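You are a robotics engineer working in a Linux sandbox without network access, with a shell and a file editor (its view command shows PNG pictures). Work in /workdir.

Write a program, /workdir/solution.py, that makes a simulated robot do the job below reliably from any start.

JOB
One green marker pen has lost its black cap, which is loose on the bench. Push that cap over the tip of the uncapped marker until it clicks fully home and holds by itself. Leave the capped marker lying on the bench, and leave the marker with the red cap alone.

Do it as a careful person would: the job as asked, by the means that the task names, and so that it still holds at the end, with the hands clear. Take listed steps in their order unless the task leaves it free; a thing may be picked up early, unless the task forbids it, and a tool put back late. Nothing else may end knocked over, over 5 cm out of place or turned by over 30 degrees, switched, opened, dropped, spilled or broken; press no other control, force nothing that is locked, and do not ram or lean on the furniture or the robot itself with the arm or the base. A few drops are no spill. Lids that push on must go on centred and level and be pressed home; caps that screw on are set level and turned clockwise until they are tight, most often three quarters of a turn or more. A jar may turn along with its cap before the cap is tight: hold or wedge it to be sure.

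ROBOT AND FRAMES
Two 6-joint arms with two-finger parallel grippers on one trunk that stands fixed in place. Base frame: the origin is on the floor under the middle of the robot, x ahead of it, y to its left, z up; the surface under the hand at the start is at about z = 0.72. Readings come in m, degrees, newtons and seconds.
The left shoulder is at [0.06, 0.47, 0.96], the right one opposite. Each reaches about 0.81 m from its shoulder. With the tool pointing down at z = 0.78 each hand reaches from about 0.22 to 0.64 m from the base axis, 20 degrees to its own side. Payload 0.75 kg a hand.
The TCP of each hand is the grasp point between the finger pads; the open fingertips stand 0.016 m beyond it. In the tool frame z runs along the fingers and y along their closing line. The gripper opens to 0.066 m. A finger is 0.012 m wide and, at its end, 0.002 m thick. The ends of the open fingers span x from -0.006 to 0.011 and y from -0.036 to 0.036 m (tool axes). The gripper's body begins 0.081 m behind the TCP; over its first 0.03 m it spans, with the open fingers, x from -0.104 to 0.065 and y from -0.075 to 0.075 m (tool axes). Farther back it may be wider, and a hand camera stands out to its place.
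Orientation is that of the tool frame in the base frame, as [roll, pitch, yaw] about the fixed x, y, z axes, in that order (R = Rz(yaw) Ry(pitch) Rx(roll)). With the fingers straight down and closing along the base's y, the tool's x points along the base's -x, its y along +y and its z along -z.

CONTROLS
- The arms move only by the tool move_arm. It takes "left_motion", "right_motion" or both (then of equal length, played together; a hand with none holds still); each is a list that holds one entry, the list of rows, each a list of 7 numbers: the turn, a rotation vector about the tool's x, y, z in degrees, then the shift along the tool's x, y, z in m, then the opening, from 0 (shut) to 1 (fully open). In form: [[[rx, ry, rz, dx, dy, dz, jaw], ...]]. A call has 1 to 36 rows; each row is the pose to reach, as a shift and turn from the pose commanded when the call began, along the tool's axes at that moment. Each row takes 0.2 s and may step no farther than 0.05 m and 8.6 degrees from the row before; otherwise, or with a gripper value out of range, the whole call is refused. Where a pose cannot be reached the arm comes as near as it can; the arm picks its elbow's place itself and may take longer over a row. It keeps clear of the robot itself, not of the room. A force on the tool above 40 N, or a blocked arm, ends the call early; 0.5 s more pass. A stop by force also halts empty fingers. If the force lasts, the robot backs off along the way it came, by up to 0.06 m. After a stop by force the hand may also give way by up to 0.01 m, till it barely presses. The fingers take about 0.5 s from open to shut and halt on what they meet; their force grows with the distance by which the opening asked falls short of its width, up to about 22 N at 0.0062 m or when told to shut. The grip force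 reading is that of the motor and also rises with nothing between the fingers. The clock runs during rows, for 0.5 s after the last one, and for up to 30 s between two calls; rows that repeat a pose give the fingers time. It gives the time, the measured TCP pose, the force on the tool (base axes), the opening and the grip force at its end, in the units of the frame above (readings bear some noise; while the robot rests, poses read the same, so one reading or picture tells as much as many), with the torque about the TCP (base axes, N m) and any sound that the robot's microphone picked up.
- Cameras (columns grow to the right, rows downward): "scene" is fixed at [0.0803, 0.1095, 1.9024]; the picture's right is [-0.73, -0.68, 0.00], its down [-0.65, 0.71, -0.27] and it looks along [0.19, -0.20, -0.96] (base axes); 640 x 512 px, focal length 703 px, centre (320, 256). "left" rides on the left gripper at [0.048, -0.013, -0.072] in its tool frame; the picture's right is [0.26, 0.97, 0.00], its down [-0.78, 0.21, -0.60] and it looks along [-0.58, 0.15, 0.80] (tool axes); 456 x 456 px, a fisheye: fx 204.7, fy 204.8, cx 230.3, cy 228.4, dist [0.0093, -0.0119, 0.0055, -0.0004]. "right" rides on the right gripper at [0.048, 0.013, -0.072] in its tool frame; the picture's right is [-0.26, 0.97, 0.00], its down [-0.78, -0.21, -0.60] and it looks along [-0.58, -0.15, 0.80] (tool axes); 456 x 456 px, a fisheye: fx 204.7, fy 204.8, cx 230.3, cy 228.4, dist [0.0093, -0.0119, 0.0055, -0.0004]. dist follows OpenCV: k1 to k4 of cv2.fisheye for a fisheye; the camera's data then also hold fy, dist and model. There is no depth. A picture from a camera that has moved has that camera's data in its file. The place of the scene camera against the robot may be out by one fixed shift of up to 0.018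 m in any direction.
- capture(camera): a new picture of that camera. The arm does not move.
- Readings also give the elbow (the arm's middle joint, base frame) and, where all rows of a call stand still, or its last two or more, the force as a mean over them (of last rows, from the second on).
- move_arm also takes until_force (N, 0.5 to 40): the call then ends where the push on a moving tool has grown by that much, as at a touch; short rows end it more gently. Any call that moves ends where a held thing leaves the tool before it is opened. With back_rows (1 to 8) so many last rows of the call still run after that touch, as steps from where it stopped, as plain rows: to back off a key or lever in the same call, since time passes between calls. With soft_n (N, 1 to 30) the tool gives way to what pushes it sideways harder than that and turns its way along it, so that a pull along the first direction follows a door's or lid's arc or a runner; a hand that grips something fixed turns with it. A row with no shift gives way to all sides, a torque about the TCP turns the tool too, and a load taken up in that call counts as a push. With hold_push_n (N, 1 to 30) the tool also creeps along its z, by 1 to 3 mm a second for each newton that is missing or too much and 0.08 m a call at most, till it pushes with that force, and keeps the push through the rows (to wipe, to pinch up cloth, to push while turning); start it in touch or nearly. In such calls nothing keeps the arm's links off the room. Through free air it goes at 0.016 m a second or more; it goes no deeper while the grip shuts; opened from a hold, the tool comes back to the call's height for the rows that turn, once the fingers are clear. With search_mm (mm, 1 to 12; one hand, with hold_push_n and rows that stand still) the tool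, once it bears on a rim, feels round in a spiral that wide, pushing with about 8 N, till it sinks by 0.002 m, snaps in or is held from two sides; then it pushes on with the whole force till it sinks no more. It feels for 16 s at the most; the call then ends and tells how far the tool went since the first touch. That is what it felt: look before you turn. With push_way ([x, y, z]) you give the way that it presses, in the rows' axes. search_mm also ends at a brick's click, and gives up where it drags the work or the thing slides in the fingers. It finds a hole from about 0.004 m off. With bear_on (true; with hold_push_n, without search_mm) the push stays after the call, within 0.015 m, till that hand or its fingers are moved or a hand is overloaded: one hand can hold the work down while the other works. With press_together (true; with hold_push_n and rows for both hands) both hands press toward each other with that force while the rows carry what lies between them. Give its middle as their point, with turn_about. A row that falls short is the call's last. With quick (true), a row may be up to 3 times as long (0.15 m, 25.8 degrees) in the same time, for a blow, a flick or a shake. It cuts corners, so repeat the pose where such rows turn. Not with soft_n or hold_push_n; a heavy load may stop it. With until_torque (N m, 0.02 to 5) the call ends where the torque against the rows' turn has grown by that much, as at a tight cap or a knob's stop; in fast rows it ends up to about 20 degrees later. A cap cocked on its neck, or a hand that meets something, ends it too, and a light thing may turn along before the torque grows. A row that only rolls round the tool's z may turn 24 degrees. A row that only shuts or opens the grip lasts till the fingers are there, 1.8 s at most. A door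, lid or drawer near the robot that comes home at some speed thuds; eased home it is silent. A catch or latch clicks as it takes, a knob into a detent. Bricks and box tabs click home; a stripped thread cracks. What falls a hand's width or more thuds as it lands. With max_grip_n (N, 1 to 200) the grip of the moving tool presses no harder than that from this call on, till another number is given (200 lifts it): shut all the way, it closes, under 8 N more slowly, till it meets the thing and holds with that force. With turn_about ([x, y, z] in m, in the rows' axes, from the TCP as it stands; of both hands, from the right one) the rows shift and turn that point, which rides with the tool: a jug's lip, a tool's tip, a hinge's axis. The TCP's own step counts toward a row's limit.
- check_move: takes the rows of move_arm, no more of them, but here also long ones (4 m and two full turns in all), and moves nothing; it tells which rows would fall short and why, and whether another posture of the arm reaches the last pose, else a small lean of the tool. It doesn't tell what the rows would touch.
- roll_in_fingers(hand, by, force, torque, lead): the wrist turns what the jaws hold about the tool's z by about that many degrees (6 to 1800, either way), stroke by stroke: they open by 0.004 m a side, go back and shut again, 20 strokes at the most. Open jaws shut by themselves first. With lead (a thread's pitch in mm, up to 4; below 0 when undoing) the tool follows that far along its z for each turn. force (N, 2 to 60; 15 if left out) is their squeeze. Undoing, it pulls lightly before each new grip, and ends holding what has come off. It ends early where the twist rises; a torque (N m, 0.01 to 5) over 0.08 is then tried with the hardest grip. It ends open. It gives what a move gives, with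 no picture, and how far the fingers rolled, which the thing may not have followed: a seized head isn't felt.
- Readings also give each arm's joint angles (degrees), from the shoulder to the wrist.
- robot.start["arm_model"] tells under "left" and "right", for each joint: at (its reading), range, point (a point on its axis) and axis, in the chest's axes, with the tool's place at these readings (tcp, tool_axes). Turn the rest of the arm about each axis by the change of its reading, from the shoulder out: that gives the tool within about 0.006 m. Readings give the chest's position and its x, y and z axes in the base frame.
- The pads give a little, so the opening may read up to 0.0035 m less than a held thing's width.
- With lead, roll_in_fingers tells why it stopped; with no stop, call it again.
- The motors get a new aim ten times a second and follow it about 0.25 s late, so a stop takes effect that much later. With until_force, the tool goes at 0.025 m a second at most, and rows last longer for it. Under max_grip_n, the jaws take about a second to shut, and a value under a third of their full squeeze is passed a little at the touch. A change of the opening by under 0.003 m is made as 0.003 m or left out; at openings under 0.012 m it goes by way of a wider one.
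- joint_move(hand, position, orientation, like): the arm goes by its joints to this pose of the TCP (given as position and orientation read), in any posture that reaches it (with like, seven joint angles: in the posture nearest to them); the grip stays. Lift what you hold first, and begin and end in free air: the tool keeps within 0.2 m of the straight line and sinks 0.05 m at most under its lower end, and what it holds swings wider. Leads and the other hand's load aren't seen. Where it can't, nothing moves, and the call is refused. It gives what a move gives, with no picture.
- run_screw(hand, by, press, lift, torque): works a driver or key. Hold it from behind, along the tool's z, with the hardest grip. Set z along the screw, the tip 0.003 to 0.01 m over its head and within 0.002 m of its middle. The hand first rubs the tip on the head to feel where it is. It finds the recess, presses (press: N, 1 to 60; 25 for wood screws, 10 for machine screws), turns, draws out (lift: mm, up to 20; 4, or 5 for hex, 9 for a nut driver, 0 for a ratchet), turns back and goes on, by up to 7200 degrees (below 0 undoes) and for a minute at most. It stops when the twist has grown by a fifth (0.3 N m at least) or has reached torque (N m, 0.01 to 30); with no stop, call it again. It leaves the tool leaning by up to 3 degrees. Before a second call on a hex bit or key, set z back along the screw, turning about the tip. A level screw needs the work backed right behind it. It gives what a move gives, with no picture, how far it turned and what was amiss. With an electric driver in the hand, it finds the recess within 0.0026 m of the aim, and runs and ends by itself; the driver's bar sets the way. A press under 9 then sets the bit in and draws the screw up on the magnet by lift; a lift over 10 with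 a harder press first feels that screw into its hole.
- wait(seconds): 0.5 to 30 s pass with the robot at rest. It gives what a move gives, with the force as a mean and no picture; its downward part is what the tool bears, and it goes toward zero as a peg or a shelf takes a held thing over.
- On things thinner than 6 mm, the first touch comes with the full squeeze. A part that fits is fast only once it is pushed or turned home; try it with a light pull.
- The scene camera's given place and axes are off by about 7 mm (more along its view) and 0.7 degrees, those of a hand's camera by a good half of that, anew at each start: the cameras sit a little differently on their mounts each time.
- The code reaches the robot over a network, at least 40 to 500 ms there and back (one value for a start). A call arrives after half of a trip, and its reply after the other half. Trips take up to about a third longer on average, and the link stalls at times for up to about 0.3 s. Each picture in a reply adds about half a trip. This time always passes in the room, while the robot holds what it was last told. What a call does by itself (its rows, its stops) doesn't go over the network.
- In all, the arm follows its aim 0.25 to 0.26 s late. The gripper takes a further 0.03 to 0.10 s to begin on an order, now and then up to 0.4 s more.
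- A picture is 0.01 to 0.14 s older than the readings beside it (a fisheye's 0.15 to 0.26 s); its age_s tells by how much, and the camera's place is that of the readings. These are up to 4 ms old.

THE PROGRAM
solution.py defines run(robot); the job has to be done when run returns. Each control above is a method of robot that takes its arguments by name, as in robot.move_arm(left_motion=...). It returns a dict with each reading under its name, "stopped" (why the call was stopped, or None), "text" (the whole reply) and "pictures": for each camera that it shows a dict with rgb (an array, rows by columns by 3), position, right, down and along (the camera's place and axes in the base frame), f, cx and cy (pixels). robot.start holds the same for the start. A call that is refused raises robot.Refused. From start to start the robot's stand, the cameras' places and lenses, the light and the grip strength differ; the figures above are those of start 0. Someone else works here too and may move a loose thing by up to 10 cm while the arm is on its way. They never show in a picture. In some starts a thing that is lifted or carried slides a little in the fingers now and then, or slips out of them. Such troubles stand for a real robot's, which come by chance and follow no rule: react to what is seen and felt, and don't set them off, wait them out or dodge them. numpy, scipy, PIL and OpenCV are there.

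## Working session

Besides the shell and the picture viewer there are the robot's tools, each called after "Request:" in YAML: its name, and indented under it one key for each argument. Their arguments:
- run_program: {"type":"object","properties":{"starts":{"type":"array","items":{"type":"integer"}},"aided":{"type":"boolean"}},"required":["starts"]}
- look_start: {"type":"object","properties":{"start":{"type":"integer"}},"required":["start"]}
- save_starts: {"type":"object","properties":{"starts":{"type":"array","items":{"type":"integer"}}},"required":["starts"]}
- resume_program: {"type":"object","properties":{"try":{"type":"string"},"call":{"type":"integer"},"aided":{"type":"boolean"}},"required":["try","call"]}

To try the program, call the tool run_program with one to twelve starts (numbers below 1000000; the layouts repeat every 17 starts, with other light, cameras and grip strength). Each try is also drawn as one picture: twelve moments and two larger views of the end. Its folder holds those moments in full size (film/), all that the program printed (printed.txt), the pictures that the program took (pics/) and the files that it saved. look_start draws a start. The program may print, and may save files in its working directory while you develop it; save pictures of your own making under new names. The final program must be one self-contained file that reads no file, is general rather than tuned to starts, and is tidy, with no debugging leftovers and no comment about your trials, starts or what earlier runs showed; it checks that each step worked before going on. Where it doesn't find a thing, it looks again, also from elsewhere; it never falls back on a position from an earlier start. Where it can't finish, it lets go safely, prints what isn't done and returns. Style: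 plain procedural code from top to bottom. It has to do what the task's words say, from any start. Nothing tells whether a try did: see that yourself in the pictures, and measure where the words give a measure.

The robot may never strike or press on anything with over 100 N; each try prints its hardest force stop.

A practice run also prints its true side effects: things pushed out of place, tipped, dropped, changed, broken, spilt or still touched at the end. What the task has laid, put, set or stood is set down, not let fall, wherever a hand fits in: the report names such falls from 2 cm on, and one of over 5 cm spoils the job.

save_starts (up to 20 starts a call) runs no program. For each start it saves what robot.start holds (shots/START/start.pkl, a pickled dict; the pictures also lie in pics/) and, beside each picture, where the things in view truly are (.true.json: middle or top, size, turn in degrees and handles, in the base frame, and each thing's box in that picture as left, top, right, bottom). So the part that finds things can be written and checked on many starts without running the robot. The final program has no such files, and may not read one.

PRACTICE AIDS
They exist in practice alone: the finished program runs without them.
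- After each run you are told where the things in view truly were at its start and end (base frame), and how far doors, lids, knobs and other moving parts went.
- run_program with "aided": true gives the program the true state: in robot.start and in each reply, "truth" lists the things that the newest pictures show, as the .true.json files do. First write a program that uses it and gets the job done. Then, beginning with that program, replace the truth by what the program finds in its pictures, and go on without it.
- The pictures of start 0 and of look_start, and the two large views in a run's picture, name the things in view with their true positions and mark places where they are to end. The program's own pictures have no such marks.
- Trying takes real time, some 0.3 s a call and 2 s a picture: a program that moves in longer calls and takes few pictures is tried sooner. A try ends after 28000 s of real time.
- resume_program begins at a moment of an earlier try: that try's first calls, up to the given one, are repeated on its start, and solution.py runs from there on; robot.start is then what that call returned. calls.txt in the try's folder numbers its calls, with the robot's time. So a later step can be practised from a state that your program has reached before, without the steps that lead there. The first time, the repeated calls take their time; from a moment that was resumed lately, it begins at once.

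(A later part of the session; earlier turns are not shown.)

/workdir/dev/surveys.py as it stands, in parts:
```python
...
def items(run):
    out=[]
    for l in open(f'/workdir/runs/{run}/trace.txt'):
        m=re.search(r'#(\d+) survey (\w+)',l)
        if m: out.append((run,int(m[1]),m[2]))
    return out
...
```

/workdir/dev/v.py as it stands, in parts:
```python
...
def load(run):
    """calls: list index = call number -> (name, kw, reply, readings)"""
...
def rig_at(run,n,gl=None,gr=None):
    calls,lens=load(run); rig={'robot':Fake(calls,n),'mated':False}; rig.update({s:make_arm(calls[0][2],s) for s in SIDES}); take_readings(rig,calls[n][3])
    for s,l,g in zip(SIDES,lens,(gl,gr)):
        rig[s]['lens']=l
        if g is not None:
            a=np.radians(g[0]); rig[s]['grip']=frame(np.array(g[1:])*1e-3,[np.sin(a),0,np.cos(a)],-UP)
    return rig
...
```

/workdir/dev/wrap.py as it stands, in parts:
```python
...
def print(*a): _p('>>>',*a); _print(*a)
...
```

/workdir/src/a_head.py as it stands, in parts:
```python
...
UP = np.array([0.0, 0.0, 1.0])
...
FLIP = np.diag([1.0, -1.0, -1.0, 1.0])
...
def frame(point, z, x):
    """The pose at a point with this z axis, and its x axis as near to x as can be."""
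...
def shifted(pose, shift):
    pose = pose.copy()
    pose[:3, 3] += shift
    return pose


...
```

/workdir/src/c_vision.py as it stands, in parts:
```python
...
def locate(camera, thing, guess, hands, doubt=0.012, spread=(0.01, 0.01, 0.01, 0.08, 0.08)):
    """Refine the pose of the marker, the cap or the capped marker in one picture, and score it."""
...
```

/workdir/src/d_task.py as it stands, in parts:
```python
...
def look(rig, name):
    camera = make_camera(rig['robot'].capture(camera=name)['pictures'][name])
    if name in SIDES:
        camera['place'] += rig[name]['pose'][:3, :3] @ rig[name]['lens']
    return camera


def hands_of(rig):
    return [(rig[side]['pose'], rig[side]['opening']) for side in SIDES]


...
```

Request:
run_program:
  starts: [408,411,414,417,425,428,431,434,400,401,402,403]

```text
start 408: the program ran to its end; ended at 149 s after 77 calls; force stops 0; side effects: none; picture: runs/027_start408/film.png
truly, at the start (base frame, m): black-ink marker pen middle [0.359, 0.061, 0.73], turned -53.0 degrees; marker cap middle [0.35, -0.18, 0.744], turned -90.0 degrees; rubber stamp middle [0.515, 0.0, 0.759], turned -82.0 degrees; contents card middle [0.505, 0.13, 0.72], turned -86.0 degrees; ink pad middle [0.525, -0.11, 0.726], turned -90.0 degrees; contents card middle [0.56, -0.25, 0.72], turned -104.0 degrees; red-ink marker pen middle [0.535, -0.352, 0.73], turned 168.0 degrees; ink pad lid middle [0.597, -0.11, 0.732], turned to 170.0 degrees (shut 0.0, open 175.0); marker cap middle [0.587, -0.363, 0.731], turned 168.0 degrees; label roll middle [0.63, 0.2, 0.771], turned -90.0 degrees; postal scale tare button middle [0.696, -0.178, 0.739], slid to -0.0 (shut 0.0, open 0.002); print button middle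 [0.738, 0.075, 0.808], slid to -0.0 (shut 0.0, open 0.003)
truly, at the end (base frame, m): black-ink marker pen middle [0.361, 0.06, 0.73], turned -15.0 degrees; marker cap middle [0.37, 0.112, 0.731], turned -10.0 degrees; contents card middle [0.505, 0.13, 0.72], turned -86.0 degrees; red-ink marker pen middle [0.535, -0.352, 0.73], turned 168.0 degrees; contents card middle [0.56, -0.25, 0.72], turned -104.0 degrees; ink pad middle [0.525, -0.11, 0.726], turned -90.0 degrees; label roll middle [0.63, 0.2, 0.771], turned -90.0 degrees; marker cap middle [0.587, -0.363, 0.731], turned 168.0 degrees; rubber stamp middle [0.515, 0.0, 0.759], turned -82.0 degrees; ink pad lid middle [0.597, -0.11, 0.732], turned to 170.0 degrees (shut 0.0, open 175.0); polythene sleeve middle [0.56, -0.5, 0.72], its own corners [[0.461, -0.435, 0.72], [0.469, -0.575, 0.72], [0.658, -0.565, 0.72], [0.651, -0.425, 0.72]], 100% lying open; postal scale tare button middle [0.696, -0.178, 0.739], slid to -0.0 (shut 0.0, open 0.002)
truly, parts that move: ink pad lid turns from 0 (shut) to 175 (open) degrees: 170 at the start, 170 to 170 on the way, 170 at the end; postal scale tare button slides from 0 (shut) to 2 (open) mm: -0 at the start, -0 to -0 on the way, -0 at the end; print button slides from 0 (shut) to 3 (open) mm: -0 at the start, -0 to -0 on the way, -0 at the end; printer switch turns from -10 (shut) to 10 (open) degrees: -10 at the start, -10 to -10 on the way, -10 at the end
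The cap is on and the marker lies on the bench.

start 411: the program ran to its end; ended at 165 s after 77 calls; force stops 0; side effects: none; picture: runs/027_start411/film.png
truly, at the start (base frame, m): black-ink marker pen middle [0.359, 0.061, 0.73], turned -53.0 degrees; rubber stamp middle [0.515, 0.0, 0.759], turned -82.0 degrees; contents card middle [0.505, 0.13, 0.72], turned -86.0 degrees; marker cap middle [0.35, -0.18, 0.744], turned -90.0 degrees; label roll middle [0.63, 0.2, 0.771], turned -90.0 degrees; ink pad middle [0.525, -0.11, 0.726], turned -90.0 degrees; contents card middle [0.56, -0.25, 0.72], turned -104.0 degrees; red-ink marker pen middle [0.535, -0.352, 0.73], turned 168.0 degrees; ink pad lid middle [0.597, -0.11, 0.732], turned to 170.0 degrees (shut 0.0, open 175.0); first bench drawer middle [0.416, 0.067, 0.589], slid to 0.0 (shut 0.0, open 0.32); print button middle [0.738, 0.075, 0.808], slid to -0.0 (shut 0.0, open 0.003); printer switch middle [0.74, 0.168, 0.809], turned to -10.0 degrees (shut -10.0, open 10.0); marker cap middle [0.587, -0.363, 0.731], turned 168.0 degrees; postal scale tare button middle [0.696, -0.178, 0.739], slid to -0.0 (shut 0.0, open 0.002); label printer middle [0.818, 0.12, 0.762], turned -90.0 degrees; polythene sleeve middle [0.56, -0.5, 0.72], its own corners [[0.461, -0.435, 0.72], [0.469, -0.575, 0.72], [0.659, -0.565, 0.72], [0.651, -0.425, 0.72]], 100% lying open
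truly, at the end (base frame, m): black-ink marker pen middle [0.359, 0.062, 0.73], turned -13.0 degrees; marker cap middle [0.367, 0.114, 0.731], turned -9.0 degrees; contents card middle [0.505, 0.13, 0.72], turned -86.0 degrees; red-ink marker pen middle [0.535, -0.352, 0.73], turned 168.0 degrees; contents card middle [0.56, -0.25, 0.72], turned -104.0 degrees; ink pad middle [0.525, -0.11, 0.726], turned -90.0 degrees; label roll middle [0.63, 0.2, 0.771], turned -90.0 degrees; marker cap middle [0.587, -0.363, 0.731], turned 168.0 degrees; rubber stamp middle [0.515, 0.0, 0.759], turned -82.0 degrees; ink pad lid middle [0.597, -0.11, 0.732], turned to 170.0 degrees (shut 0.0, open 175.0); second bench drawer middle [0.416, -0.37, 0.589], slid to 0.0 (shut 0.0, open 0.32); first bench drawer middle [0.416, 0.067, 0.589], slid to 0.0 (shut 0.0, open 0.32); polythene sleeve middle [0.56, -0.5, 0.72], its own corners [[0.461, -0.435, 0.72], [0.469, -0.575, 0.72], [0.659, -0.565, 0.72], [0.651, -0.425, 0.72]], 100% lying open; postal scale tare button middle [0.696, -0.178, 0.739], slid to -0.0 (shut 0.0, open 0.002)
truly, parts that move: ink pad lid turns from 0 (shut) to 175 (open) degrees: 170 at the start, 170 to 170 on the way, 170 at the end; first bench drawer slides from 0 (shut) to 320 (open) mm: 0 at the start, 0 to 0 on the way, 0 at the end; print button slides from 0 (shut) to 3 (open) mm: -0 at the start, -0 to -0 on the way, -0 at the end; printer switch turns from -10 (shut) to 10 (open) degrees: -10 at the start, -10 to -10 on the way, -10 at the end; postal scale tare button slides from 0 (shut) to 2 (open) mm: -0 at the start, -0 to -0 on the way, -0 at the end; second bench drawer slides from 0 (shut) to 320 (open) mm: 0 at the start, 0 to 0 on the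 way, 0 at the end
The cap is on and the marker lies on the bench.

start 414: the program ran to its end; ended at 156 s after 78 calls; force stops 0; side effects: none; picture: runs/027_start414/film.png
truly, at the start (base frame, m): black-ink marker pen middle [0.359, 0.061, 0.73], turned -53.0 degrees; marker cap middle [0.35, -0.18, 0.744], turned -90.0 degrees; rubber stamp middle [0.515, 0.0, 0.759], turned -82.0 degrees; contents card middle [0.505, 0.13, 0.72], turned -86.0 degrees; red-ink marker pen middle [0.535, -0.352, 0.73], turned 168.0 degrees; contents card middle [0.56, -0.25, 0.72], turned -104.0 degrees; marker cap middle [0.587, -0.363, 0.731], turned 168.0 degrees; label roll middle [0.63, 0.2, 0.771], turned -90.0 degrees; ink pad middle [0.525, -0.11, 0.726], turned -90.0 degrees; polythene sleeve middle [0.56, -0.5, 0.72], its own corners [[0.461, -0.435, 0.72], [0.469, -0.575, 0.72], [0.658, -0.565, 0.72], [0.651, -0.425, 0.72]], 100% lying open; ink pad lid middle [0.597, -0.11, 0.732], turned to 170.0 degrees (shut 0.0, open 175.0); postal scale tare button middle [0.696, -0.178, 0.739], slid to -0.0 (shut 0.0, open 0.002); print button middle [0.738, 0.075, 0.808], slid to -0.0 (shut 0.0, open 0.003); printer switch middle [0.74, 0.168, 0.809], turned to -10.0 degrees (shut -10.0, open 10.0)
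truly, at the end (base frame, m): black-ink marker pen middle [0.359, 0.058, 0.73], turned -82.0 degrees; marker cap middle [0.367, 0.11, 0.731], turned -9.0 degrees; contents card middle [0.505, 0.13, 0.72], turned -86.0 degrees; red-ink marker pen middle [0.535, -0.352, 0.73], turned 168.0 degrees; contents card middle [0.56, -0.25, 0.72], turned -104.0 degrees; ink pad middle [0.525, -0.11, 0.726], turned -90.0 degrees; label roll middle [0.63, 0.2, 0.771], turned -90.0 degrees; marker cap middle [0.587, -0.363, 0.731], turned 168.0 degrees; rubber stamp middle [0.515, 0.0, 0.759], turned -82.0 degrees; ink pad lid middle [0.597, -0.11, 0.732], turned to 170.0 degrees (shut 0.0, open 175.0); polythene sleeve middle [0.56, -0.5, 0.72], its own corners [[0.461, -0.435, 0.72], [0.469, -0.575, 0.72], [0.658, -0.565, 0.72], [0.651, -0.425, 0.72]], 100% lying open; postal scale tare button middle [0.696, -0.178, 0.739], slid to -0.0 (shut 0.0, open 0.002)
truly, parts that move: ink pad lid turns from 0 (shut) to 175 (open) degrees: 170 at the start, 170 to 170 on the way, 170 at the end; postal scale tare button slides from 0 (shut) to 2 (open) mm: -0 at the start, -0 to -0 on the way, -0 at the end; print button slides from 0 (shut) to 3 (open) mm: -0 at the start, -0 to -0 on the way, -0 at the end; printer switch turns from -10 (shut) to 10 (open) degrees: -10 at the start, -10 to -10 on the way, -10 at the end
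The cap is on and the marker lies on the bench.

start 417: the program ran to its end; ended at 156 s after 83 calls; force stops 0; side effects: none; picture: runs/027_start417/film.png
truly, at the start (base frame, m): black-ink marker pen middle [0.359, 0.061, 0.73], turned -53.0 degrees; red-ink marker pen middle [0.535, -0.352, 0.73], turned 168.0 degrees; marker cap middle [0.587, -0.363, 0.731], turned 168.0 degrees; contents card middle [0.56, -0.25, 0.72], turned -104.0 degrees; marker cap middle [0.35, -0.18, 0.744], turned -90.0 degrees; polythene sleeve middle [0.56, -0.5, 0.72], its own corners [[0.461, -0.435, 0.72], [0.469, -0.575, 0.72], [0.658, -0.565, 0.72], [0.651, -0.425, 0.72]], 100% lying open; ink pad middle [0.525, -0.11, 0.726], turned -90.0 degrees; rubber stamp middle [0.515, 0.0, 0.759], turned -82.0 degrees; contents card middle [0.505, 0.13, 0.72], turned -86.0 degrees; ink pad lid middle [0.597, -0.11, 0.732], turned to 170.0 degrees (shut 0.0, open 175.0); second bench drawer middle [0.416, -0.37, 0.589], slid to 0.0 (shut 0.0, open 0.32); label roll middle [0.63, 0.2, 0.771], turned -90.0 degrees; sponge middle [0.51, -0.66, 0.736]; first bench drawer middle [0.416, 0.067, 0.589], slid to 0.0 (shut 0.0, open 0.32); sealer arm middle [0.87, -0.428, 0.875], turned to -24.0 degrees (shut -24.0, open 0.0); print button middle [0.738, 0.075, 0.808], slid to -0.0 (shut 0.0, open 0.003)
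truly, at the end (base frame, m): black-ink marker pen middle [0.356, 0.068, 0.73], turned 177.0 degrees; marker cap middle [0.362, 0.121, 0.73], turned -6.0 degrees; contents card middle [0.505, 0.13, 0.72], turned -86.0 degrees; red-ink marker pen middle [0.535, -0.352, 0.73], turned 168.0 degrees; contents card middle [0.56, -0.25, 0.72], turned -104.0 degrees; ink pad middle [0.525, -0.11, 0.726], turned -90.0 degrees; label roll middle [0.63, 0.2, 0.771], turned -90.0 degrees; marker cap middle [0.587, -0.363, 0.731], turned 168.0 degrees; rubber stamp middle [0.515, 0.0, 0.759], turned -82.0 degrees; ink pad lid middle [0.597, -0.11, 0.732], turned to 170.0 degrees (shut 0.0, open 175.0); second bench drawer middle [0.416, -0.37, 0.589], slid to 0.0 (shut 0.0, open 0.32); first bench drawer middle [0.416, 0.067, 0.589], slid to 0.0 (shut 0.0, open 0.32); polythene sleeve middle [0.56, -0.5, 0.72], its own corners [[0.461, -0.435, 0.72], [0.469, -0.575, 0.72], [0.658, -0.565, 0.72], [0.651, -0.425, 0.72]], 100% lying open
truly, parts that move: ink pad lid turns from 0 (shut) to 175 (open) degrees: 170 at the start, 170 to 170 on the way, 170 at the end; second bench drawer slides from 0 (shut) to 320 (open) mm: 0 at the start, 0 to 0 on the way, 0 at the end; first bench drawer slides from 0 (shut) to 320 (open) mm: 0 at the start, 0 to 0 on the way, 0 at the end; sealer arm turns from -24 (shut) to 0 (open) degrees: -24 at the start, -24 to -24 on the way, -24 at the end; print button slides from 0 (shut) to 3 (open) mm: -0 at the start, -0 to -0 on the way, -0 at the end; printer switch turns from -10 (shut) to 10 (open) degrees: -10 at the start, -10 to -10 on the way, -10 at the end; postal scale tare button slides from 0 (shut) to 2 (open) mm: -0 at the start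, -0 to -0 on the way, -0 at the end
The cap is on and the marker lies on the bench.

start 425: the program ran to its end; ended at 167 s after 77 calls; force stops 0; side effects: none; picture: runs/027_start425/film.png
truly, at the start (base frame, m): black-ink marker pen middle [0.359, 0.061, 0.73], turned -53.0 degrees; marker cap middle [0.35, -0.18, 0.744], turned -90.0 degrees; red-ink marker pen middle [0.535, -0.352, 0.73], turned 168.0 degrees; contents card middle [0.56, -0.25, 0.72], turned -104.0 degrees; marker cap middle [0.587, -0.363, 0.731], turned 168.0 degrees; rubber stamp middle [0.515, 0.0, 0.759], turned -82.0 degrees; ink pad middle [0.525, -0.11, 0.726], turned -90.0 degrees; contents card middle [0.505, 0.13, 0.72], turned -86.0 degrees; polythene sleeve middle [0.56, -0.5, 0.72], its own corners [[0.461, -0.435, 0.72], [0.469, -0.575, 0.72], [0.658, -0.565, 0.72], [0.651, -0.425, 0.72]], 100% lying open; ink pad lid middle [0.597, -0.11, 0.732], turned to 170.0 degrees (shut 0.0, open 175.0); second bench drawer middle [0.416, -0.37, 0.589], slid to 0.0 (shut 0.0, open 0.32); label roll middle [0.63, 0.2, 0.771], turned -90.0 degrees; print button middle [0.738, 0.075, 0.808], slid to -0.0 (shut 0.0, open 0.003); first bench drawer middle [0.416, 0.067, 0.589], slid to 0.0 (shut 0.0, open 0.32)
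truly, at the end (base frame, m): black-ink marker pen middle [0.356, 0.059, 0.73], turned -11.0 degrees; marker cap middle [0.363, 0.111, 0.73], turned -8.0 degrees; contents card middle [0.505, 0.13, 0.72], turned -86.0 degrees; red-ink marker pen middle [0.535, -0.352, 0.73], turned 168.0 degrees; contents card middle [0.56, -0.25, 0.72], turned -104.0 degrees; ink pad middle [0.525, -0.11, 0.726], turned -90.0 degrees; label roll middle [0.63, 0.2, 0.771], turned -90.0 degrees; marker cap middle [0.587, -0.363, 0.731], turned 168.0 degrees; rubber stamp middle [0.515, 0.0, 0.759], turned -82.0 degrees; ink pad lid middle [0.597, -0.11, 0.732], turned to 170.0 degrees (shut 0.0, open 175.0); second bench drawer middle [0.416, -0.37, 0.589], slid to 0.0 (shut 0.0, open 0.32); first bench drawer middle [0.416, 0.067, 0.589], slid to 0.0 (shut 0.0, open 0.32); polythene sleeve middle [0.56, -0.5, 0.72], its own corners [[0.461, -0.435, 0.72], [0.469, -0.575, 0.72], [0.658, -0.565, 0.72], [0.651, -0.425, 0.72]], 100% lying open
truly, parts that move: ink pad lid turns from 0 (shut) to 175 (open) degrees: 170 at the start, 170 to 170 on the way, 170 at the end; second bench drawer slides from 0 (shut) to 320 (open) mm: 0 at the start, 0 to 0 on the way, 0 at the end; print button slides from 0 (shut) to 3 (open) mm: -0 at the start, -0 to -0 on the way, -0 at the end; first bench drawer slides from 0 (shut) to 320 (open) mm: 0 at the start, 0 to 0 on the way, 0 at the end; printer switch turns from -10 (shut) to 10 (open) degrees: -10 at the start, -10 to -10 on the way, -10 at the end; postal scale tare button slides from 0 (shut) to 2 (open) mm: -0 at the start, -0 to -0 on the way, -0 at the end
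The cap is on and the marker lies on the bench.

start 428: the program ran to its end; ended at 149 s after 73 calls; force stops 0; side effects: none; picture: runs/027_start428/film.png
truly, at the start (base frame, m): black-ink marker pen middle [0.359, 0.061, 0.73], turned -53.0 degrees; marker cap middle [0.35, -0.18, 0.744], turned -90.0 degrees; red-ink marker pen middle [0.535, -0.352, 0.73], turned 168.0 degrees; contents card middle [0.56, -0.25, 0.72], turned -104.0 degrees; marker cap middle [0.587, -0.363, 0.731], turned 168.0 degrees; rubber stamp middle [0.515, 0.0, 0.759], turned -82.0 degrees; ink pad middle [0.525, -0.11, 0.726], turned -90.0 degrees; contents card middle [0.505, 0.13, 0.72], turned -86.0 degrees; ink pad lid middle [0.597, -0.11, 0.732], turned to 170.0 degrees (shut 0.0, open 175.0); polythene sleeve middle [0.56, -0.5, 0.72], its own corners [[0.461, -0.435, 0.72], [0.469, -0.575, 0.72], [0.658, -0.565, 0.72], [0.651, -0.425, 0.72]], 100% lying open; second bench drawer middle [0.416, -0.37, 0.589], slid to 0.0 (shut 0.0, open 0.32); postal scale tare button middle [0.696, -0.178, 0.739], slid to -0.0 (shut 0.0, open 0.002); label roll middle [0.63, 0.2, 0.771], turned -90.0 degrees; first bench drawer middle [0.416, 0.067, 0.589], slid to 0.0 (shut 0.0, open 0.32); print button middle [0.738, 0.075, 0.808], slid to -0.0 (shut 0.0, open 0.003)
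truly, at the end (base frame, m): black-ink marker pen middle [0.36, 0.061, 0.73], turned -13.0 degrees; marker cap middle [0.368, 0.113, 0.731], turned -9.0 degrees; contents card middle [0.505, 0.13, 0.72], turned -86.0 degrees; red-ink marker pen middle [0.535, -0.352, 0.73], turned 168.0 degrees; contents card middle [0.56, -0.25, 0.72], turned -104.0 degrees; ink pad middle [0.525, -0.11, 0.726], turned -90.0 degrees; label roll middle [0.63, 0.2, 0.771], turned -90.0 degrees; marker cap middle [0.587, -0.363, 0.731], turned 168.0 degrees; rubber stamp middle [0.515, 0.0, 0.759], turned -82.0 degrees; ink pad lid middle [0.597, -0.11, 0.732], turned to 170.0 degrees (shut 0.0, open 175.0); second bench drawer middle [0.416, -0.37, 0.589], slid to 0.0 (shut 0.0, open 0.32); first bench drawer middle [0.416, 0.067, 0.589], slid to 0.0 (shut 0.0, open 0.32); polythene sleeve middle [0.56, -0.5, 0.72], its own corners [[0.461, -0.435, 0.72], [0.469, -0.575, 0.72], [0.658, -0.565, 0.72], [0.651, -0.425, 0.72]], 100% lying open; postal scale tare button middle [0.696, -0.178, 0.739], slid to -0.0 (shut 0.0, open 0.002)
truly, parts that move: ink pad lid turns from 0 (shut) to 175 (open) degrees: 170 at the start, 170 to 170 on the way, 170 at the end; second bench drawer slides from 0 (shut) to 320 (open) mm: 0 at the start, 0 to 0 on the way, 0 at the end; postal scale tare button slides from 0 (shut) to 2 (open) mm: -0 at the start, -0 to -0 on the way, -0 at the end; first bench drawer slides from 0 (shut) to 320 (open) mm: 0 at the start, 0 to 0 on the way, 0 at the end; print button slides from 0 (shut) to 3 (open) mm: -0 at the start, -0 to -0 on the way, -0 at the end; printer switch turns from -10 (shut) to 10 (open) degrees: -10 at the start, -10 to -10 on the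 way, -10 at the end
The cap is on and the marker lies on the bench.

start 431: the program ran to its end; ended at 147 s after 80 calls; force stops 0; side effects: none; picture: runs/027_start431/film.png
truly, at the start (base frame, m): black-ink marker pen middle [0.359, 0.061, 0.73], turned -53.0 degrees; rubber stamp middle [0.515, 0.0, 0.759], turned -82.0 degrees; marker cap middle [0.35, -0.18, 0.744], turned -90.0 degrees; contents card middle [0.505, 0.13, 0.72], turned -86.0 degrees; red-ink marker pen middle [0.535, -0.352, 0.73], turned 168.0 degrees; contents card middle [0.56, -0.25, 0.72], turned -104.0 degrees; marker cap middle [0.587, -0.363, 0.731], turned 168.0 degrees; ink pad middle [0.525, -0.11, 0.726], turned -90.0 degrees; label roll middle [0.63, 0.2, 0.771], turned -90.0 degrees; ink pad lid middle [0.597, -0.11, 0.732], turned to 170.0 degrees (shut 0.0, open 175.0); polythene sleeve middle [0.56, -0.5, 0.72], its own corners [[0.461, -0.435, 0.72], [0.469, -0.575, 0.72], [0.658, -0.565, 0.72], [0.651, -0.425, 0.72]], 100% lying open; first bench drawer middle [0.416, 0.067, 0.589], slid to 0.0 (shut 0.0, open 0.32); print button middle [0.738, 0.075, 0.808], slid to -0.0 (shut 0.0, open 0.003); second bench drawer middle [0.416, -0.37, 0.589], slid to 0.0 (shut 0.0, open 0.32); printer switch middle [0.74, 0.168, 0.809], turned to -10.0 degrees (shut -10.0, open 10.0)
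truly, at the end (base frame, m): black-ink marker pen middle [0.363, 0.058, 0.73], turned -113.0 degrees; marker cap middle [0.37, 0.11, 0.731], turned -8.0 degrees; contents card middle [0.505, 0.13, 0.72], turned -86.0 degrees; red-ink marker pen middle [0.535, -0.352, 0.73], turned 168.0 degrees; contents card middle [0.56, -0.25, 0.72], turned -104.0 degrees; ink pad middle [0.525, -0.11, 0.726], turned -90.0 degrees; marker cap middle [0.587, -0.363, 0.731], turned 168.0 degrees; label roll middle [0.63, 0.2, 0.771], turned -90.0 degrees; rubber stamp middle [0.515, 0.0, 0.759], turned -82.0 degrees; ink pad lid middle [0.597, -0.11, 0.732], turned to 170.0 degrees (shut 0.0, open 175.0); second bench drawer middle [0.416, -0.37, 0.589], slid to 0.0 (shut 0.0, open 0.32); first bench drawer middle [0.416, 0.067, 0.589], slid to 0.0 (shut 0.0, open 0.32); polythene sleeve middle [0.56, -0.5, 0.72], its own corners [[0.461, -0.435, 0.72], [0.469, -0.575, 0.72], [0.658, -0.565, 0.72], [0.651, -0.425, 0.72]], 100% lying open
truly, parts that move: ink pad lid turns from 0 (shut) to 175 (open) degrees: 170 at the start, 170 to 170 on the way, 170 at the end; first bench drawer slides from 0 (shut) to 320 (open) mm: 0 at the start, 0 to 0 on the way, 0 at the end; print button slides from 0 (shut) to 3 (open) mm: -0 at the start, -0 to -0 on the way, -0 at the end; second bench drawer slides from 0 (shut) to 320 (open) mm: 0 at the start, 0 to 0 on the way, 0 at the end; printer switch turns from -10 (shut) to 10 (open) degrees: -10 at the start, -10 to -10 on the way, -10 at the end; postal scale tare button slides from 0 (shut) to 2 (open) mm: -0 at the start, -0 to -0 on the way, -0 at the end
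The cap is on and the marker lies on the bench.

start 434: the program ran to its end; ended at 166 s after 82 calls; force stops 0; side effects: none; picture: runs/027_start434/film.png
truly, at the start (base frame, m): black-ink marker pen middle [0.359, 0.061, 0.73], turned -53.0 degrees; marker cap middle [0.35, -0.18, 0.744], turned -90.0 degrees; red-ink marker pen middle [0.535, -0.352, 0.73], turned 168.0 degrees; contents card middle [0.56, -0.25, 0.72], turned -104.0 degrees; ink pad middle [0.525, -0.11, 0.726], turned -90.0 degrees; marker cap middle [0.587, -0.363, 0.731], turned 168.0 degrees; rubber stamp middle [0.515, 0.0, 0.759], turned -82.0 degrees; contents card middle [0.505, 0.13, 0.72], turned -86.0 degrees; ink pad lid middle [0.597, -0.11, 0.732], turned to 170.0 degrees (shut 0.0, open 175.0); polythene sleeve middle [0.56, -0.5, 0.72], its own corners [[0.461, -0.435, 0.72], [0.469, -0.575, 0.72], [0.659, -0.565, 0.72], [0.651, -0.425, 0.72]], 100% lying open; label roll middle [0.63, 0.2, 0.771], turned -90.0 degrees; postal scale tare button middle [0.696, -0.178, 0.739], slid to -0.0 (shut 0.0, open 0.002)
truly, at the end (base frame, m): black-ink marker pen middle [0.356, 0.057, 0.73], turned -157.0 degrees; marker cap middle [0.36, 0.11, 0.731], turned -5.0 degrees; contents card middle [0.505, 0.13, 0.72], turned -86.0 degrees; red-ink marker pen middle [0.535, -0.352, 0.73], turned 168.0 degrees; contents card middle [0.56, -0.25, 0.72], turned -104.0 degrees; ink pad middle [0.525, -0.11, 0.726], turned -90.0 degrees; label roll middle [0.63, 0.2, 0.771], turned -90.0 degrees; rubber stamp middle [0.515, 0.0, 0.759], turned -82.0 degrees; marker cap middle [0.587, -0.363, 0.731], turned 168.0 degrees; ink pad lid middle [0.597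, -0.11, 0.732], turned to 170.0 degrees (shut 0.0, open 175.0); polythene sleeve middle [0.56, -0.5, 0.72], its own corners [[0.461, -0.435, 0.72], [0.469, -0.575, 0.72], [0.659, -0.565, 0.72], [0.651, -0.425, 0.72]], 100% lying open; postal scale tare button middle [0.696, -0.178, 0.739], slid to -0.0 (shut 0.0, open 0.002)
truly, parts that move: ink pad lid turns from 0 (shut) to 175 (open) degrees: 170 at the start, 170 to 170 on the way, 170 at the end; postal scale tare button slides from 0 (shut) to 2 (open) mm: -0 at the start, -0 to -0 on the way, -0 at the end; printer switch turns from -10 (shut) to 10 (open) degrees: -10 at the start, -10 to -10 on the way, -10 at the end; print button slides from 0 (shut) to 3 (open) mm: -0 at the start, -0 to -0 on the way, -0 at the end
The cap is on and the marker lies on the bench.

start 400: the program ran to its end; ended at 160 s after 89 calls; force stops 0; side effects: none; picture: runs/027_start400/film.png
truly, at the start (base frame, m): black-ink marker pen middle [0.359, 0.061, 0.73], turned -53.0 degrees; marker cap middle [0.35, -0.18, 0.744], turned -90.0 degrees; rubber stamp middle [0.515, 0.0, 0.759], turned -82.0 degrees; contents card middle [0.505, 0.13, 0.72], turned -86.0 degrees; ink pad middle [0.525, -0.11, 0.726], turned -90.0 degrees; red-ink marker pen middle [0.535, -0.352, 0.73], turned 168.0 degrees; label roll middle [0.63, 0.2, 0.771], turned -90.0 degrees; contents card middle [0.56, -0.25, 0.72], turned -104.0 degrees; ink pad lid middle [0.597, -0.11, 0.732], turned to 170.0 degrees (shut 0.0, open 175.0); marker cap middle [0.587, -0.363, 0.731], turned 168.0 degrees; print button middle [0.738, 0.075, 0.808], slid to -0.0 (shut 0.0, open 0.003); printer switch middle [0.74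, 0.168, 0.809], turned to -10.0 degrees (shut -10.0, open 10.0)
truly, at the end (base frame, m): black-ink marker pen middle [0.356, 0.071, 0.73], turned -91.0 degrees; marker cap middle [0.362, 0.124, 0.731], turned -6.0 degrees; contents card middle [0.505, 0.13, 0.72], turned -86.0 degrees; red-ink marker pen middle [0.535, -0.352, 0.73], turned 168.0 degrees; contents card middle [0.56, -0.25, 0.72], turned -104.0 degrees; ink pad middle [0.525, -0.11, 0.726], turned -90.0 degrees; label roll middle [0.63, 0.2, 0.771], turned -90.0 degrees; marker cap middle [0.587, -0.363, 0.731], turned 168.0 degrees; rubber stamp middle [0.515, 0.0, 0.759], turned -82.0 degrees; ink pad lid middle [0.597, -0.11, 0.732], turned to 170.0 degrees (shut 0.0, open 175.0); polythene sleeve middle [0.56, -0.5, 0.72], its own corners [[0.461, -0.435, 0.72], [0.469, -0.575, 0.72], [0.658, -0.565, 0.72], [0.651, -0.425, 0.72]], 100% lying open
truly, parts that move: ink pad lid turns from 0 (shut) to 175 (open) degrees: 170 at the start, 170 to 170 on the way, 170 at the end; print button slides from 0 (shut) to 3 (open) mm: -0 at the start, -0 to -0 on the way, -0 at the end; printer switch turns from -10 (shut) to 10 (open) degrees: -10 at the start, -10 to -10 on the way, -10 at the end; postal scale tare button slides from 0 (shut) to 2 (open) mm: -0 at the start, -0 to -0 on the way, -0 at the end
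The cap is on and the marker lies on the bench.

start 401: the program ran to its end; ended at 154 s after 79 calls; force stops 0; side effects: none; picture: runs/027_start401/film.png
truly, at the start (base frame, m): black-ink marker pen middle [0.359, 0.161, 0.73], turned -53.0 degrees; contents card middle [0.505, 0.23, 0.72], turned -86.0 degrees; label roll middle [0.63, 0.3, 0.771], turned -90.0 degrees; marker cap middle [0.35, -0.08, 0.744], turned -90.0 degrees; rubber stamp middle [0.515, 0.1, 0.759], turned -82.0 degrees; printer switch middle [0.74, 0.268, 0.809], turned to -10.0 degrees (shut -10.0, open 10.0); print button middle [0.738, 0.175, 0.808], slid to -0.0 (shut 0.0, open 0.003); ink pad middle [0.525, -0.01, 0.726], turned -90.0 degrees; red-ink marker pen middle [0.535, -0.252, 0.73], turned 168.0 degrees; contents card middle [0.56, -0.15, 0.72], turned -104.0 degrees; label printer middle [0.819, 0.22, 0.762], turned -90.0 degrees; ink pad lid middle [0.597, -0.01, 0.732], turned to 170.0 degrees (shut 0.0, open 175.0); first bench drawer middle [0.416, 0.167, 0.589], slid to 0.0 (shut 0.0, open 0.32); marker cap middle [0.587, -0.263, 0.731], turned 168.0 degrees; label printer lid middle [0.852, 0.22, 0.83], turned to -0.0 degrees (shut 0.0, open 100.0); second bench drawer middle [0.416, -0.27, 0.589], slid to 0.0 (shut 0.0, open 0.32)
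truly, at the end (base frame, m): black-ink marker pen middle [0.36, 0.16, 0.73], turned -11.0 degrees; marker cap middle [0.369, 0.212, 0.73], turned -9.0 degrees; contents card middle [0.505, 0.23, 0.72], turned -86.0 degrees; red-ink marker pen middle [0.535, -0.252, 0.73], turned 168.0 degrees; rubber stamp middle [0.515, 0.1, 0.759], turned -82.0 degrees; contents card middle [0.56, -0.15, 0.72], turned -104.0 degrees; marker cap middle [0.587, -0.263, 0.731], turned 168.0 degrees; second bench drawer middle [0.416, -0.27, 0.589], slid to 0.0 (shut 0.0, open 0.32); label roll middle [0.63, 0.3, 0.771], turned -90.0 degrees; polythene sleeve middle [0.56, -0.4, 0.72], its own corners [[0.461, -0.335, 0.72], [0.469, -0.475, 0.72], [0.658, -0.465, 0.72], [0.651, -0.325, 0.72]], 100% lying open; first bench drawer middle [0.416, 0.167, 0.589], slid to 0.0 (shut 0.0, open 0.32); ink pad middle [0.525, -0.01, 0.726], turned -90.0 degrees; ink pad lid middle [0.597, -0.01, 0.732], turned to 170.0 degrees (shut 0.0, open 175.0); sponge middle [0.51, -0.56, 0.736]; print button middle [0.738, 0.175, 0.808], slid to -0.0 (shut 0.0, open 0.003); postal scale tare button middle [0.696, -0.078, 0.739], slid to -0.0 (shut 0.0, open 0.002)
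truly, parts that move: printer switch turns from -10 (shut) to 10 (open) degrees: -10 at the start, -10 to -10 on the way, -10 at the end; print button slides from 0 (shut) to 3 (open) mm: -0 at the start, -0 to -0 on the way, -0 at the end; ink pad lid turns from 0 (shut) to 175 (open) degrees: 170 at the start, 170 to 170 on the way, 170 at the end; first bench drawer slides from 0 (shut) to 320 (open) mm: 0 at the start, 0 to 0 on the way, 0 at the end; label printer lid turns from 0 (shut) to 100 (open) degrees: -0 at the start, -0 to -0 on the way, -0 at the end; second bench drawer slides from 0 (shut) to 320 (open) mm: 0 at the start, 0 to 0 on the way, 0 at the end; postal scale tare button slides from 0 (shut) to 2 (open) mm: -0 at the start, -0 to -0 on the way, -0 at the end
The cap is on and the marker lies on the bench.

start 402: the program ran to its end; ended at 169 s after 79 calls; force stops 0; side effects: none; picture: runs/027_start402/film.png
truly, at the start (base frame, m): black-ink marker pen middle [0.359, 0.111, 0.73], turned -53.0 degrees; marker cap middle [0.35, -0.13, 0.744], turned -90.0 degrees; rubber stamp middle [0.515, 0.05, 0.759], turned -82.0 degrees; ink pad middle [0.525, -0.06, 0.726], turned -90.0 degrees; contents card middle [0.505, 0.18, 0.72], turned -86.0 degrees; contents card middle [0.56, -0.2, 0.72], turned -104.0 degrees; red-ink marker pen middle [0.535, -0.302, 0.73], turned 168.0 degrees; ink pad lid middle [0.597, -0.06, 0.732], turned to 170.0 degrees (shut 0.0, open 175.0); marker cap middle [0.587, -0.313, 0.731], turned 168.0 degrees; label roll middle [0.63, 0.25, 0.771], turned -90.0 degrees
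truly, at the end (base frame, m): black-ink marker pen middle [0.36, 0.109, 0.73], turned -9.0 degrees; marker cap middle [0.368, 0.161, 0.73], turned -9.0 degrees; contents card middle [0.505, 0.18, 0.72], turned -86.0 degrees; red-ink marker pen middle [0.535, -0.302, 0.73], turned 168.0 degrees; contents card middle [0.56, -0.2, 0.72], turned -104.0 degrees; rubber stamp middle [0.515, 0.05, 0.759], turned -82.0 degrees; marker cap middle [0.587, -0.313, 0.731], turned 168.0 degrees; ink pad middle [0.525, -0.06, 0.726], turned -90.0 degrees; label roll middle [0.63, 0.25, 0.771], turned -90.0 degrees; second bench drawer middle [0.416, -0.32, 0.589], slid to 0.0 (shut 0.0, open 0.32); first bench drawer middle [0.416, 0.117, 0.589], slid to 0.0 (shut 0.0, open 0.32); polythene sleeve middle [0.56, -0.45, 0.72], its own corners [[0.461, -0.385, 0.72], [0.469, -0.525, 0.72], [0.658, -0.515, 0.72], [0.651, -0.375, 0.72]], 100% lying open; ink pad lid middle [0.597, -0.06, 0.732], turned to 170.0 degrees (shut 0.0, open 175.0); postal scale tare button middle [0.696, -0.128, 0.739], slid to -0.0 (shut 0.0, open 0.002); sponge middle [0.51, -0.61, 0.736]
truly, parts that move: ink pad lid turns from 0 (shut) to 175 (open) degrees: 170 at the start, 170 to 170 on the way, 170 at the end; second bench drawer slides from 0 (shut) to 320 (open) mm: 0 at the start, 0 to 0 on the way, 0 at the end; first bench drawer slides from 0 (shut) to 320 (open) mm: 0 at the start, 0 to 0 on the way, 0 at the end; printer switch turns from -10 (shut) to 10 (open) degrees: -10 at the start, -10 to -10 on the way, -10 at the end; postal scale tare button slides from 0 (shut) to 2 (open) mm: -0 at the start, -0 to -0 on the way, -0 at the end; print button slides from 0 (shut) to 3 (open)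 mm: -0 at the start, -0 to -0 on the way, -0 at the end
The cap is on and the marker lies on the bench.

start 403: the program ran to its end; ended at 172 s after 88 calls; force stops 0; side effects: none; picture: runs/027_start403/film.png
truly, at the start (base frame, m): black-ink marker pen middle [0.359, 0.111, 0.73], turned -53.0 degrees; marker cap middle [0.35, -0.13, 0.744], turned -90.0 degrees; red-ink marker pen middle [0.535, -0.302, 0.73], turned 168.0 degrees; contents card middle [0.56, -0.2, 0.72], turned -104.0 degrees; marker cap middle [0.587, -0.313, 0.731], turned 168.0 degrees; ink pad middle [0.525, -0.06, 0.726], turned -90.0 degrees; rubber stamp middle [0.515, 0.05, 0.759], turned -82.0 degrees; contents card middle [0.505, 0.18, 0.72], turned -86.0 degrees; polythene sleeve middle [0.56, -0.45, 0.72], its own corners [[0.461, -0.385, 0.72], [0.469, -0.525, 0.72], [0.658, -0.515, 0.72], [0.651, -0.375, 0.72]], 100% lying open; postal scale tare button middle [0.696, -0.128, 0.739], slid to -0.0 (shut 0.0, open 0.002); label roll middle [0.63, 0.25, 0.771], turned -90.0 degrees; sponge middle [0.51, -0.61, 0.736]
truly, at the end (base frame, m): black-ink marker pen middle [0.361, 0.108, 0.73], turned -20.0 degrees; marker cap middle [0.37, 0.16, 0.731], turned -9.0 degrees; contents card middle [0.505, 0.18, 0.72], turned -86.0 degrees; red-ink marker pen middle [0.535, -0.302, 0.73], turned 168.0 degrees; contents card middle [0.56, -0.2, 0.72], turned -104.0 degrees; rubber stamp middle [0.515, 0.05, 0.759], turned -82.0 degrees; ink pad middle [0.525, -0.06, 0.726], turned -90.0 degrees; marker cap middle [0.587, -0.313, 0.731], turned 168.0 degrees; label roll middle [0.63, 0.25, 0.771], turned -90.0 degrees; polythene sleeve middle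 [0.56, -0.45, 0.72], its own corners [[0.461, -0.385, 0.72], [0.469, -0.525, 0.72], [0.658, -0.515, 0.72], [0.651, -0.375, 0.72]], 100% lying open; ink pad lid middle [0.597, -0.06, 0.732], turned to 170.0 degrees (shut 0.0, open 175.0); sponge middle [0.51, -0.61, 0.736]
truly, parts that move: postal scale tare button slides from 0 (shut) to 2 (open) mm: -0 at the start, -0 to -0 on the way, -0 at the end; printer switch turns from -10 (shut) to 10 (open) degrees: -10 at the start, -10 to -10 on the way, -10 at the end; print button slides from 0 (shut) to 3 (open) mm: -0 at the start, -0 to -0 on the way, -0 at the end; ink pad lid turns from 0 (shut) to 175 (open) degrees: 170 at the start, 170 to 170 on the way, 170 at the end
The cap is on and the marker lies on the bench.
```

```bash
cd /workdir && cat > dev/margins.py <<'E'
import sys,re,glob,numpy as np
for d in sorted(sum([glob.glob('/workdir/runs/'+a+'*') for a in sys.argv[1:]],[])):
    T=open(d+'/trace.txt').read().split('\n')
    lens=[float(re.search(r'\] ([\d.]+) n=',l)[1]) for l in T if 'lens_offset' in l]
    sv={}
    for l in T:
        m=re.search(r'survey (\w+) (\[.*\])',l)
        if m: sv.setdefault(m[1],[]).append(eval(m[2]))
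    gap={k:min((x[0][0]-(x[1][0] if len(x)>1 else 0)) if x else -9 for x in v) for k,v in sv.items()}
    low={k:min(x[0][0] if x else 0 for x in v) for k,v in sv.items()}
    mp=[re.search(r'off (\[.*?\]) (\[.*?\]) sh (\[.*?\]) \| ang (-?\d+) at (\[.*?\]) \| ang (-?\d+) at (\[.*?\])',l) for l in T if 'measure_pair' in l]
    sh=np.array([eval(m[3]) for m in mp])
    G={}
    for l in T:
        m=re.search(r'check_grip (\w+) ang (-?\d+) at (\[.*?\]) ([\d.]+)',l)
        if m: G.setdefault(m[1],[]).append([int(m[2]),*eval(m[3]),float(m[4])])
    dg=lambda k,j:(np.abs(np.array(G[k][0])-G[j][-1])[[0,1,3]]).round(0).astype(int).tolist()
    print(d[-12:],'lens',min(lens),'low',list(low.values()),'gap',np.round(list(gap.values()),1).tolist(),'nmp',len(mp),'first',np.round(eval(mp[0][1])).astype(int).tolist(),'sh %.2f %.2f'%(sh[:,0].min(),sh[:,2:4].max(1).min()),'last',eval(mp[-1][1]),'push',sum('push' in l for l in T),'ang',G['marker'][0][0],'dM',dg('marker','capped'),'dC',dg('cap','cap'),'ease',sum('ease_off' in l for l in T))
E
python dev/margins.py 026 027
```

```text
026_start200 lens 0.9 low [1.97, 3.49, 1.74] gap [0.8, 1.5, 1.7] nmp 8 first [-7, -11, 59] sh 0.82 0.76 last [-0.1, 0.6, 14.8] push 2 ang 70 dM [2, 2, 2] dC [1, 2, 1] ease 1
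026_start201 lens 0.95 low [2.53, 2.72, 1.41] gap [2.5, 1.5, 1.4] nmp 5 first [-5, -1, 51] sh 0.80 0.79 last [0.9, 1.1, 17.1] push 2 ang 69 dM [4, 0, 5] dC [2, 1, 1] ease 1
026_start202 lens 0.86 low [2.57, 2.65, 1.53] gap [1.5, 1.2, 1.5] nmp 7 first [-4, -1, 63] sh 0.76 0.74 last [-0.1, 1.0, 14.2] push 2 ang 71 dM [1, 0, 1] dC [2, 2, 1] ease 1
026_start203 lens 0.92 low [2.5, 2.83, 1.5] gap [1.3, 1.5, 1.5] nmp 7 first [-15, -22, 67] sh 0.87 0.60 last [0.0, -0.2, 15.1] push 2 ang 68 dM [5, 1, 4] dC [2, 0, 2] ease 1
026_start204 lens 0.9 low [2.3, 2.37, 1.31] gap [1.5, 0.6, 1.3] nmp 5 first [5, 16, 48] sh 0.79 0.77 last [0.0, 1.2, 14.2] push 2 ang 91 dM [21, 1, 10] dC [2, 0, 0] ease 2
026_start205 lens 0.93 low [2.1, 2.97, 1.63] gap [0.7, 1.5, 1.6] nmp 5 first [-6, -7, 65] sh 0.83 0.82 last [-0.1, 0.9, 14.3] push 2 ang 70 dM [2, 1, 2] dC [2, 2, 2] ease 1
026_start206 lens 0.93 low [2.59, 2.94, 1.61] gap [1.4, 1.6, 1.6] nmp 5 first [-14, -11, 64] sh 0.81 0.73 last [-0.5, 0.8, 14.3] push 2 ang 70 dM [4, 0, 7] dC [1, 1, 0] ease 1
026_start207 lens 0.93 low [2.12, 2.78, 1.43] gap [1.2, 1.0, 1.4] nmp 7 first [0, 1, 54] sh 0.83 0.81 last [0.1, 1.0, 15.0] push 2 ang 90 dM [23, 0, 13] dC [0, 1, 0] ease 2
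026_start208 lens 0.96 low [2.6, 2.64, 1.61] gap [1.2, 1.3, 1.6] nmp 5 first [-4, -5, 56] sh 0.85 0.80 last [-0.0, 1.1, 14.9] push 2 ang 70 dM [3, 1, 3] dC [2, 0, 2] ease 1
026_start209 lens 0.97 low [2.6, 2.67, 1.53] gap [2.1, 1.5, 1.5] nmp 6 first [2, -3, 60] sh 0.85 0.78 last [-1.1, 0.3, 15.7] push 2 ang 68 dM [1, 1, 2] dC [1, 0, 1] ease 1
026_start210 lens 0.95 low [1.9, 1.48, 1.51] gap [0.9, 0.5, 1.5] nmp 5 first [-14, -7, 50] sh 0.78 0.76 last [0.8, 0.1, 15.5] push 2 ang 69 dM [4, 3, 4] dC [2, 2, 2] ease 1
026_start211 lens 0.93 low [2.54, 2.4, 1.36] gap [1.1, 1.0, 1.4] nmp 6 first [-26, -9, 60] sh 0.69 0.80 last [0.3, 1.2, 15.1] push 2 ang 70 dM [4, 2, 3] dC [2, 1, 0] ease 1
027_start400 lens 0.93 low [2.4, 2.56, 1.55] gap [1.9, 1.2, 1.6] nmp 8 first [-19, -25, 60] sh 0.87 0.84 last [0.5, 0.4, 15.6] push 2 ang 68 dM [4, 2, 8] dC [3, 1, 2] ease 1
027_start401 lens 0.88 low [2.7, 2.68, 1.64] gap [1.2, 1.5, 1.6] nmp 6 first [-10, 10, 49] sh 0.80 0.82 last [-0.6, 0.5, 15.1] push 2 ang 70 dM [2, 1, 2] dC [0, 0, 1] ease 1
027_start402 lens 0.9 low [2.57, 2.59, 1.41] gap [2.6, 1.3, 1.4] nmp 6 first [-25, -41, 62] sh 0.85 0.80 last [-0.3, 1.3, 15.7] push 2 ang 70 dM [2, 1, 3] dC [4, 0, 2] ease 1
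027_start403 lens 0.98 low [2.6, 2.81, 1.7] gap [1.3, 1.4, 1.7] nmp 7 first [-5, -16, 64] sh 0.81 0.73 last [-0.1, 0.7, 13.9] push 2 ang 70 dM [3, 2, 2] dC [1, 1, 2] ease 1
027_start408 lens 0.96 low [2.42, 3.2, 1.87] gap [1.6, 1.1, 1.9] nmp 6 first [3, 20, 46] sh 0.84 0.82 last [-0.7, 0.1, 16.2] push 2 ang 76 dM [1, 0, 1] dC [1, 2, 0] ease 1
027_start411 lens 0.85 low [2.53, 2.48, 1.36] gap [1.8, 0.7, 1.4] nmp 5 first [0, 2, 53] sh 0.86 0.75 last [-0.2, 1.0, 14.9] push 2 ang 75 dM [2, 1, 2] dC [3, 2, 2] ease 1
027_start414 lens 0.91 low [2.55, 2.74, 1.59] gap [1.8, 1.4, 1.6] nmp 5 first [-11, -5, 52] sh 0.84 0.79 last [0.2, 0.9, 14.8] push 2 ang 75 dM [2, 1, 2] dC [1, 0, 0] ease 1
027_start417 lens 0.96 low [2.32, 2.36, 1.35] gap [1.5, 0.8, 1.4] nmp 6 first [-22, -20, 58] sh 0.82 0.73 last [0.4, 1.7, 15.4] push 2 ang 70 dM [6, 2, 4] dC [1, 1, 0] ease 1
027_start425 lens 0.92 low [2.19, 2.97, 1.69] gap [1.5, 1.2, 1.7] nmp 5 first [6, 19, 48] sh 0.84 0.76 last [-0.4, 0.5, 15.0] push 2 ang 76 dM [1, 0, 2] dC [0, 0, 2] ease 1
027_start428 lens 0.96 low [2.58, 2.75, 1.59] gap [1.9, 0.9, 1.6] nmp 5 first [-4, 4, 57] sh 0.84 0.81 last [0.5, 1.0, 15.5] push 2 ang 76 dM [2, 1, 2] dC [2, 2, 1] ease 1
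027_start431 lens 0.91 low [1.93, 2.34, 1.59] gap [1.2, 0.2, 1.6] nmp 6 first [-10, -7, 51] sh 0.78 0.73 last [0.4, 0.1, 16.2] push 2 ang 76 dM [4, 1, 5] dC [1, 2, 1] ease 1
027_start434 lens 0.86 low [2.36, 2.69, 1.42] gap [1.6, 1.3, 1.4] nmp 6 first [-22, -21, 55] sh 0.82 0.75 last [-0.4, 0.6, 15.2] push 2 ang 72 dM [6, 0, 6] dC [4, 0, 2] ease 1
```

```bash
cd /workdir && grep -h "survey marker" runs/027_start431/trace.txt runs/026_start210/trace.txt runs/026_start204/trace.txt runs/027_start411/trace.txt | cut -c1-150; cat > /tmp/near2.py <<'E'
exec(open('/workdir/dev/v.py').read())
import glob,os
from multiprocessing import Pool
def cases(run):
    cv2.setNumThreads(1)
    try: calls,_=load(run)
    except Exception: return []
    tr=open(f'/workdir/runs/{run}/trace.txt').read().split('\n'); out=[]; last=None
    for l in tr:
        m=re.match(r'\s*[\d.]+ #(\d+) survey (\w+) \[\([\d.]+, (\[.*?\]), (\[.*?\])\)',l)
        if m: last=(int(m[1]),m[2],eval(m[3]),eval(m[4]))
        m=re.match(r'\s*[\d.]+ #(\d+) take (\w+) (\[.*?\]) (\[.*?\])',l)
        if m and last and last[1]=='marker':
            side=m[2]; thing=last[1]; z=np.array(eval(m[4]))
            place=frame(last[2],z*[1,1,0],UP)
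            ns=[n for n in range(last[0]+1,int(m[1])) if calls[n][0]=='capture' and calls[n][1]['camera']==side][:-1]
            for k,n in enumerate(ns[:3]):
                rig=rig_at(run,n); cam=look(rig,side)
                level=frame(place[:3,3],place[:3,2]*[1,1,0],UP)
                place,score=locate(cam,thing,level,hands_of(rig))
                rev=shifted(FLIP,-0.069*UP)
                p2,s2=locate(cam,thing,level@rev,hands_of(rig))
                p3,s3=locate(cam,thing,frame(p2[:3,3],p2[:3,2]*[1,1,0],UP)@rev,hands_of(rig))
                out.append((run,n,k,score,s2,s3))
    return out
runs=[os.path.basename(d) for d in sorted(glob.glob('runs/019*')+glob.glob('runs/02*'))]
with Pool() as p: R=sum(p.map(cases,runs),[])
for k in range(3):
    a=np.array([r[3:] for r in R if r[2]==k]); print(k,len(a),'true',np.percentile(a[:,0],[0,5,50]).round(2),'rev',np.percentile(a[:,1],[50,95,100]).round(2),'diff',np.percentile(a[:,0]-a[:,1],[0,5,50]).round(2),'back',np.percentile(a[:,2]-a[:,1],[0,5,50]).round(2))
E
python /tmp/near2.py
```

```text
 42.1 #21 survey marker [(2.34, [0.386, 0.08, 0.725], [0.0, 1.0, -0.0]), (2.09, [0.382, 0.01, 0.73], [-0.0, -1.0, 0.1])]
 53.9 #24 survey marker [(3.59, [0.36, 0.082, 0.725], [0.1, 1.0, -0.0]), (1.43, [0.356, 0.007, 0.727], [-0.0, -1.0, 0.0])]
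 40.8 #21 survey marker [(1.48, [0.374, 0.103, 0.72], [0.2, 1.0, -0.1]), (0.98, [0.365, 0.036, 0.72], [-0.1, -1.0, 0.1])]
 49.8 #24 survey marker [(2.55, [0.361, 0.084, 0.725], [0.0, 1.0, -0.0]), (1.38, [0.358, 0.015, 0.728], [-0.0, -1.0, 0.1])]
 39.2 #21 survey marker [(2.37, [0.382, 0.067, 0.703], [0.2, 1.0, -0.0]), (1.78, [0.368, -0.01, 0.704], [-0.2, -1.0, 0.1])]
 48.0 #24 survey marker [(2.69, [0.363, 0.082, 0.727], [0.2, 1.0, 0.0]), (1.28, [0.352, 0.013, 0.727], [-0.1, -1.0, 0.0])]
 78.8 #48 survey marker [(2.67, [0.335, 0.217, 0.733], [-0.0, 1.0, 0.1]), (1.38, [0.335, 0.148, 0.735], [0.0, -1.0, 0.0])]
 85.8 #51 survey marker [(2.62, [0.336, 0.216, 0.727], [0.0, 1.0, 0.0]), (1.24, [0.336, 0.147, 0.73], [-0.0, -1.0, 0.1])]
 48.4 #23 survey marker [(2.48, [0.374, 0.083, 0.705], [0.2, 1.0, -0.0]), (1.78, [0.364, 0.003, 0.701], [-0.1, -1.0, -0.0])]
 60.2 #26 survey marker [(2.56, [0.364, 0.094, 0.73], [0.1, 1.0, 0.1]), (1.29, [0.355, 0.021, 0.726], [-0.1, -1.0, -0.1])]
0 78 true [0.53 0.7  0.87] rev [0.54 0.58 0.59] diff [0.04 0.2  0.33] back [0.04 0.2  0.33]
1 78 true [0.49 0.7  0.82] rev [0.5  0.54 0.55] diff [0.08 0.19 0.31] back [0.1  0.18 0.32]
2 78 true [0.52 0.68 0.79] rev [0.47 0.53 0.54] diff [0.14 0.19 0.31] back [0.14 0.19 0.31]
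```

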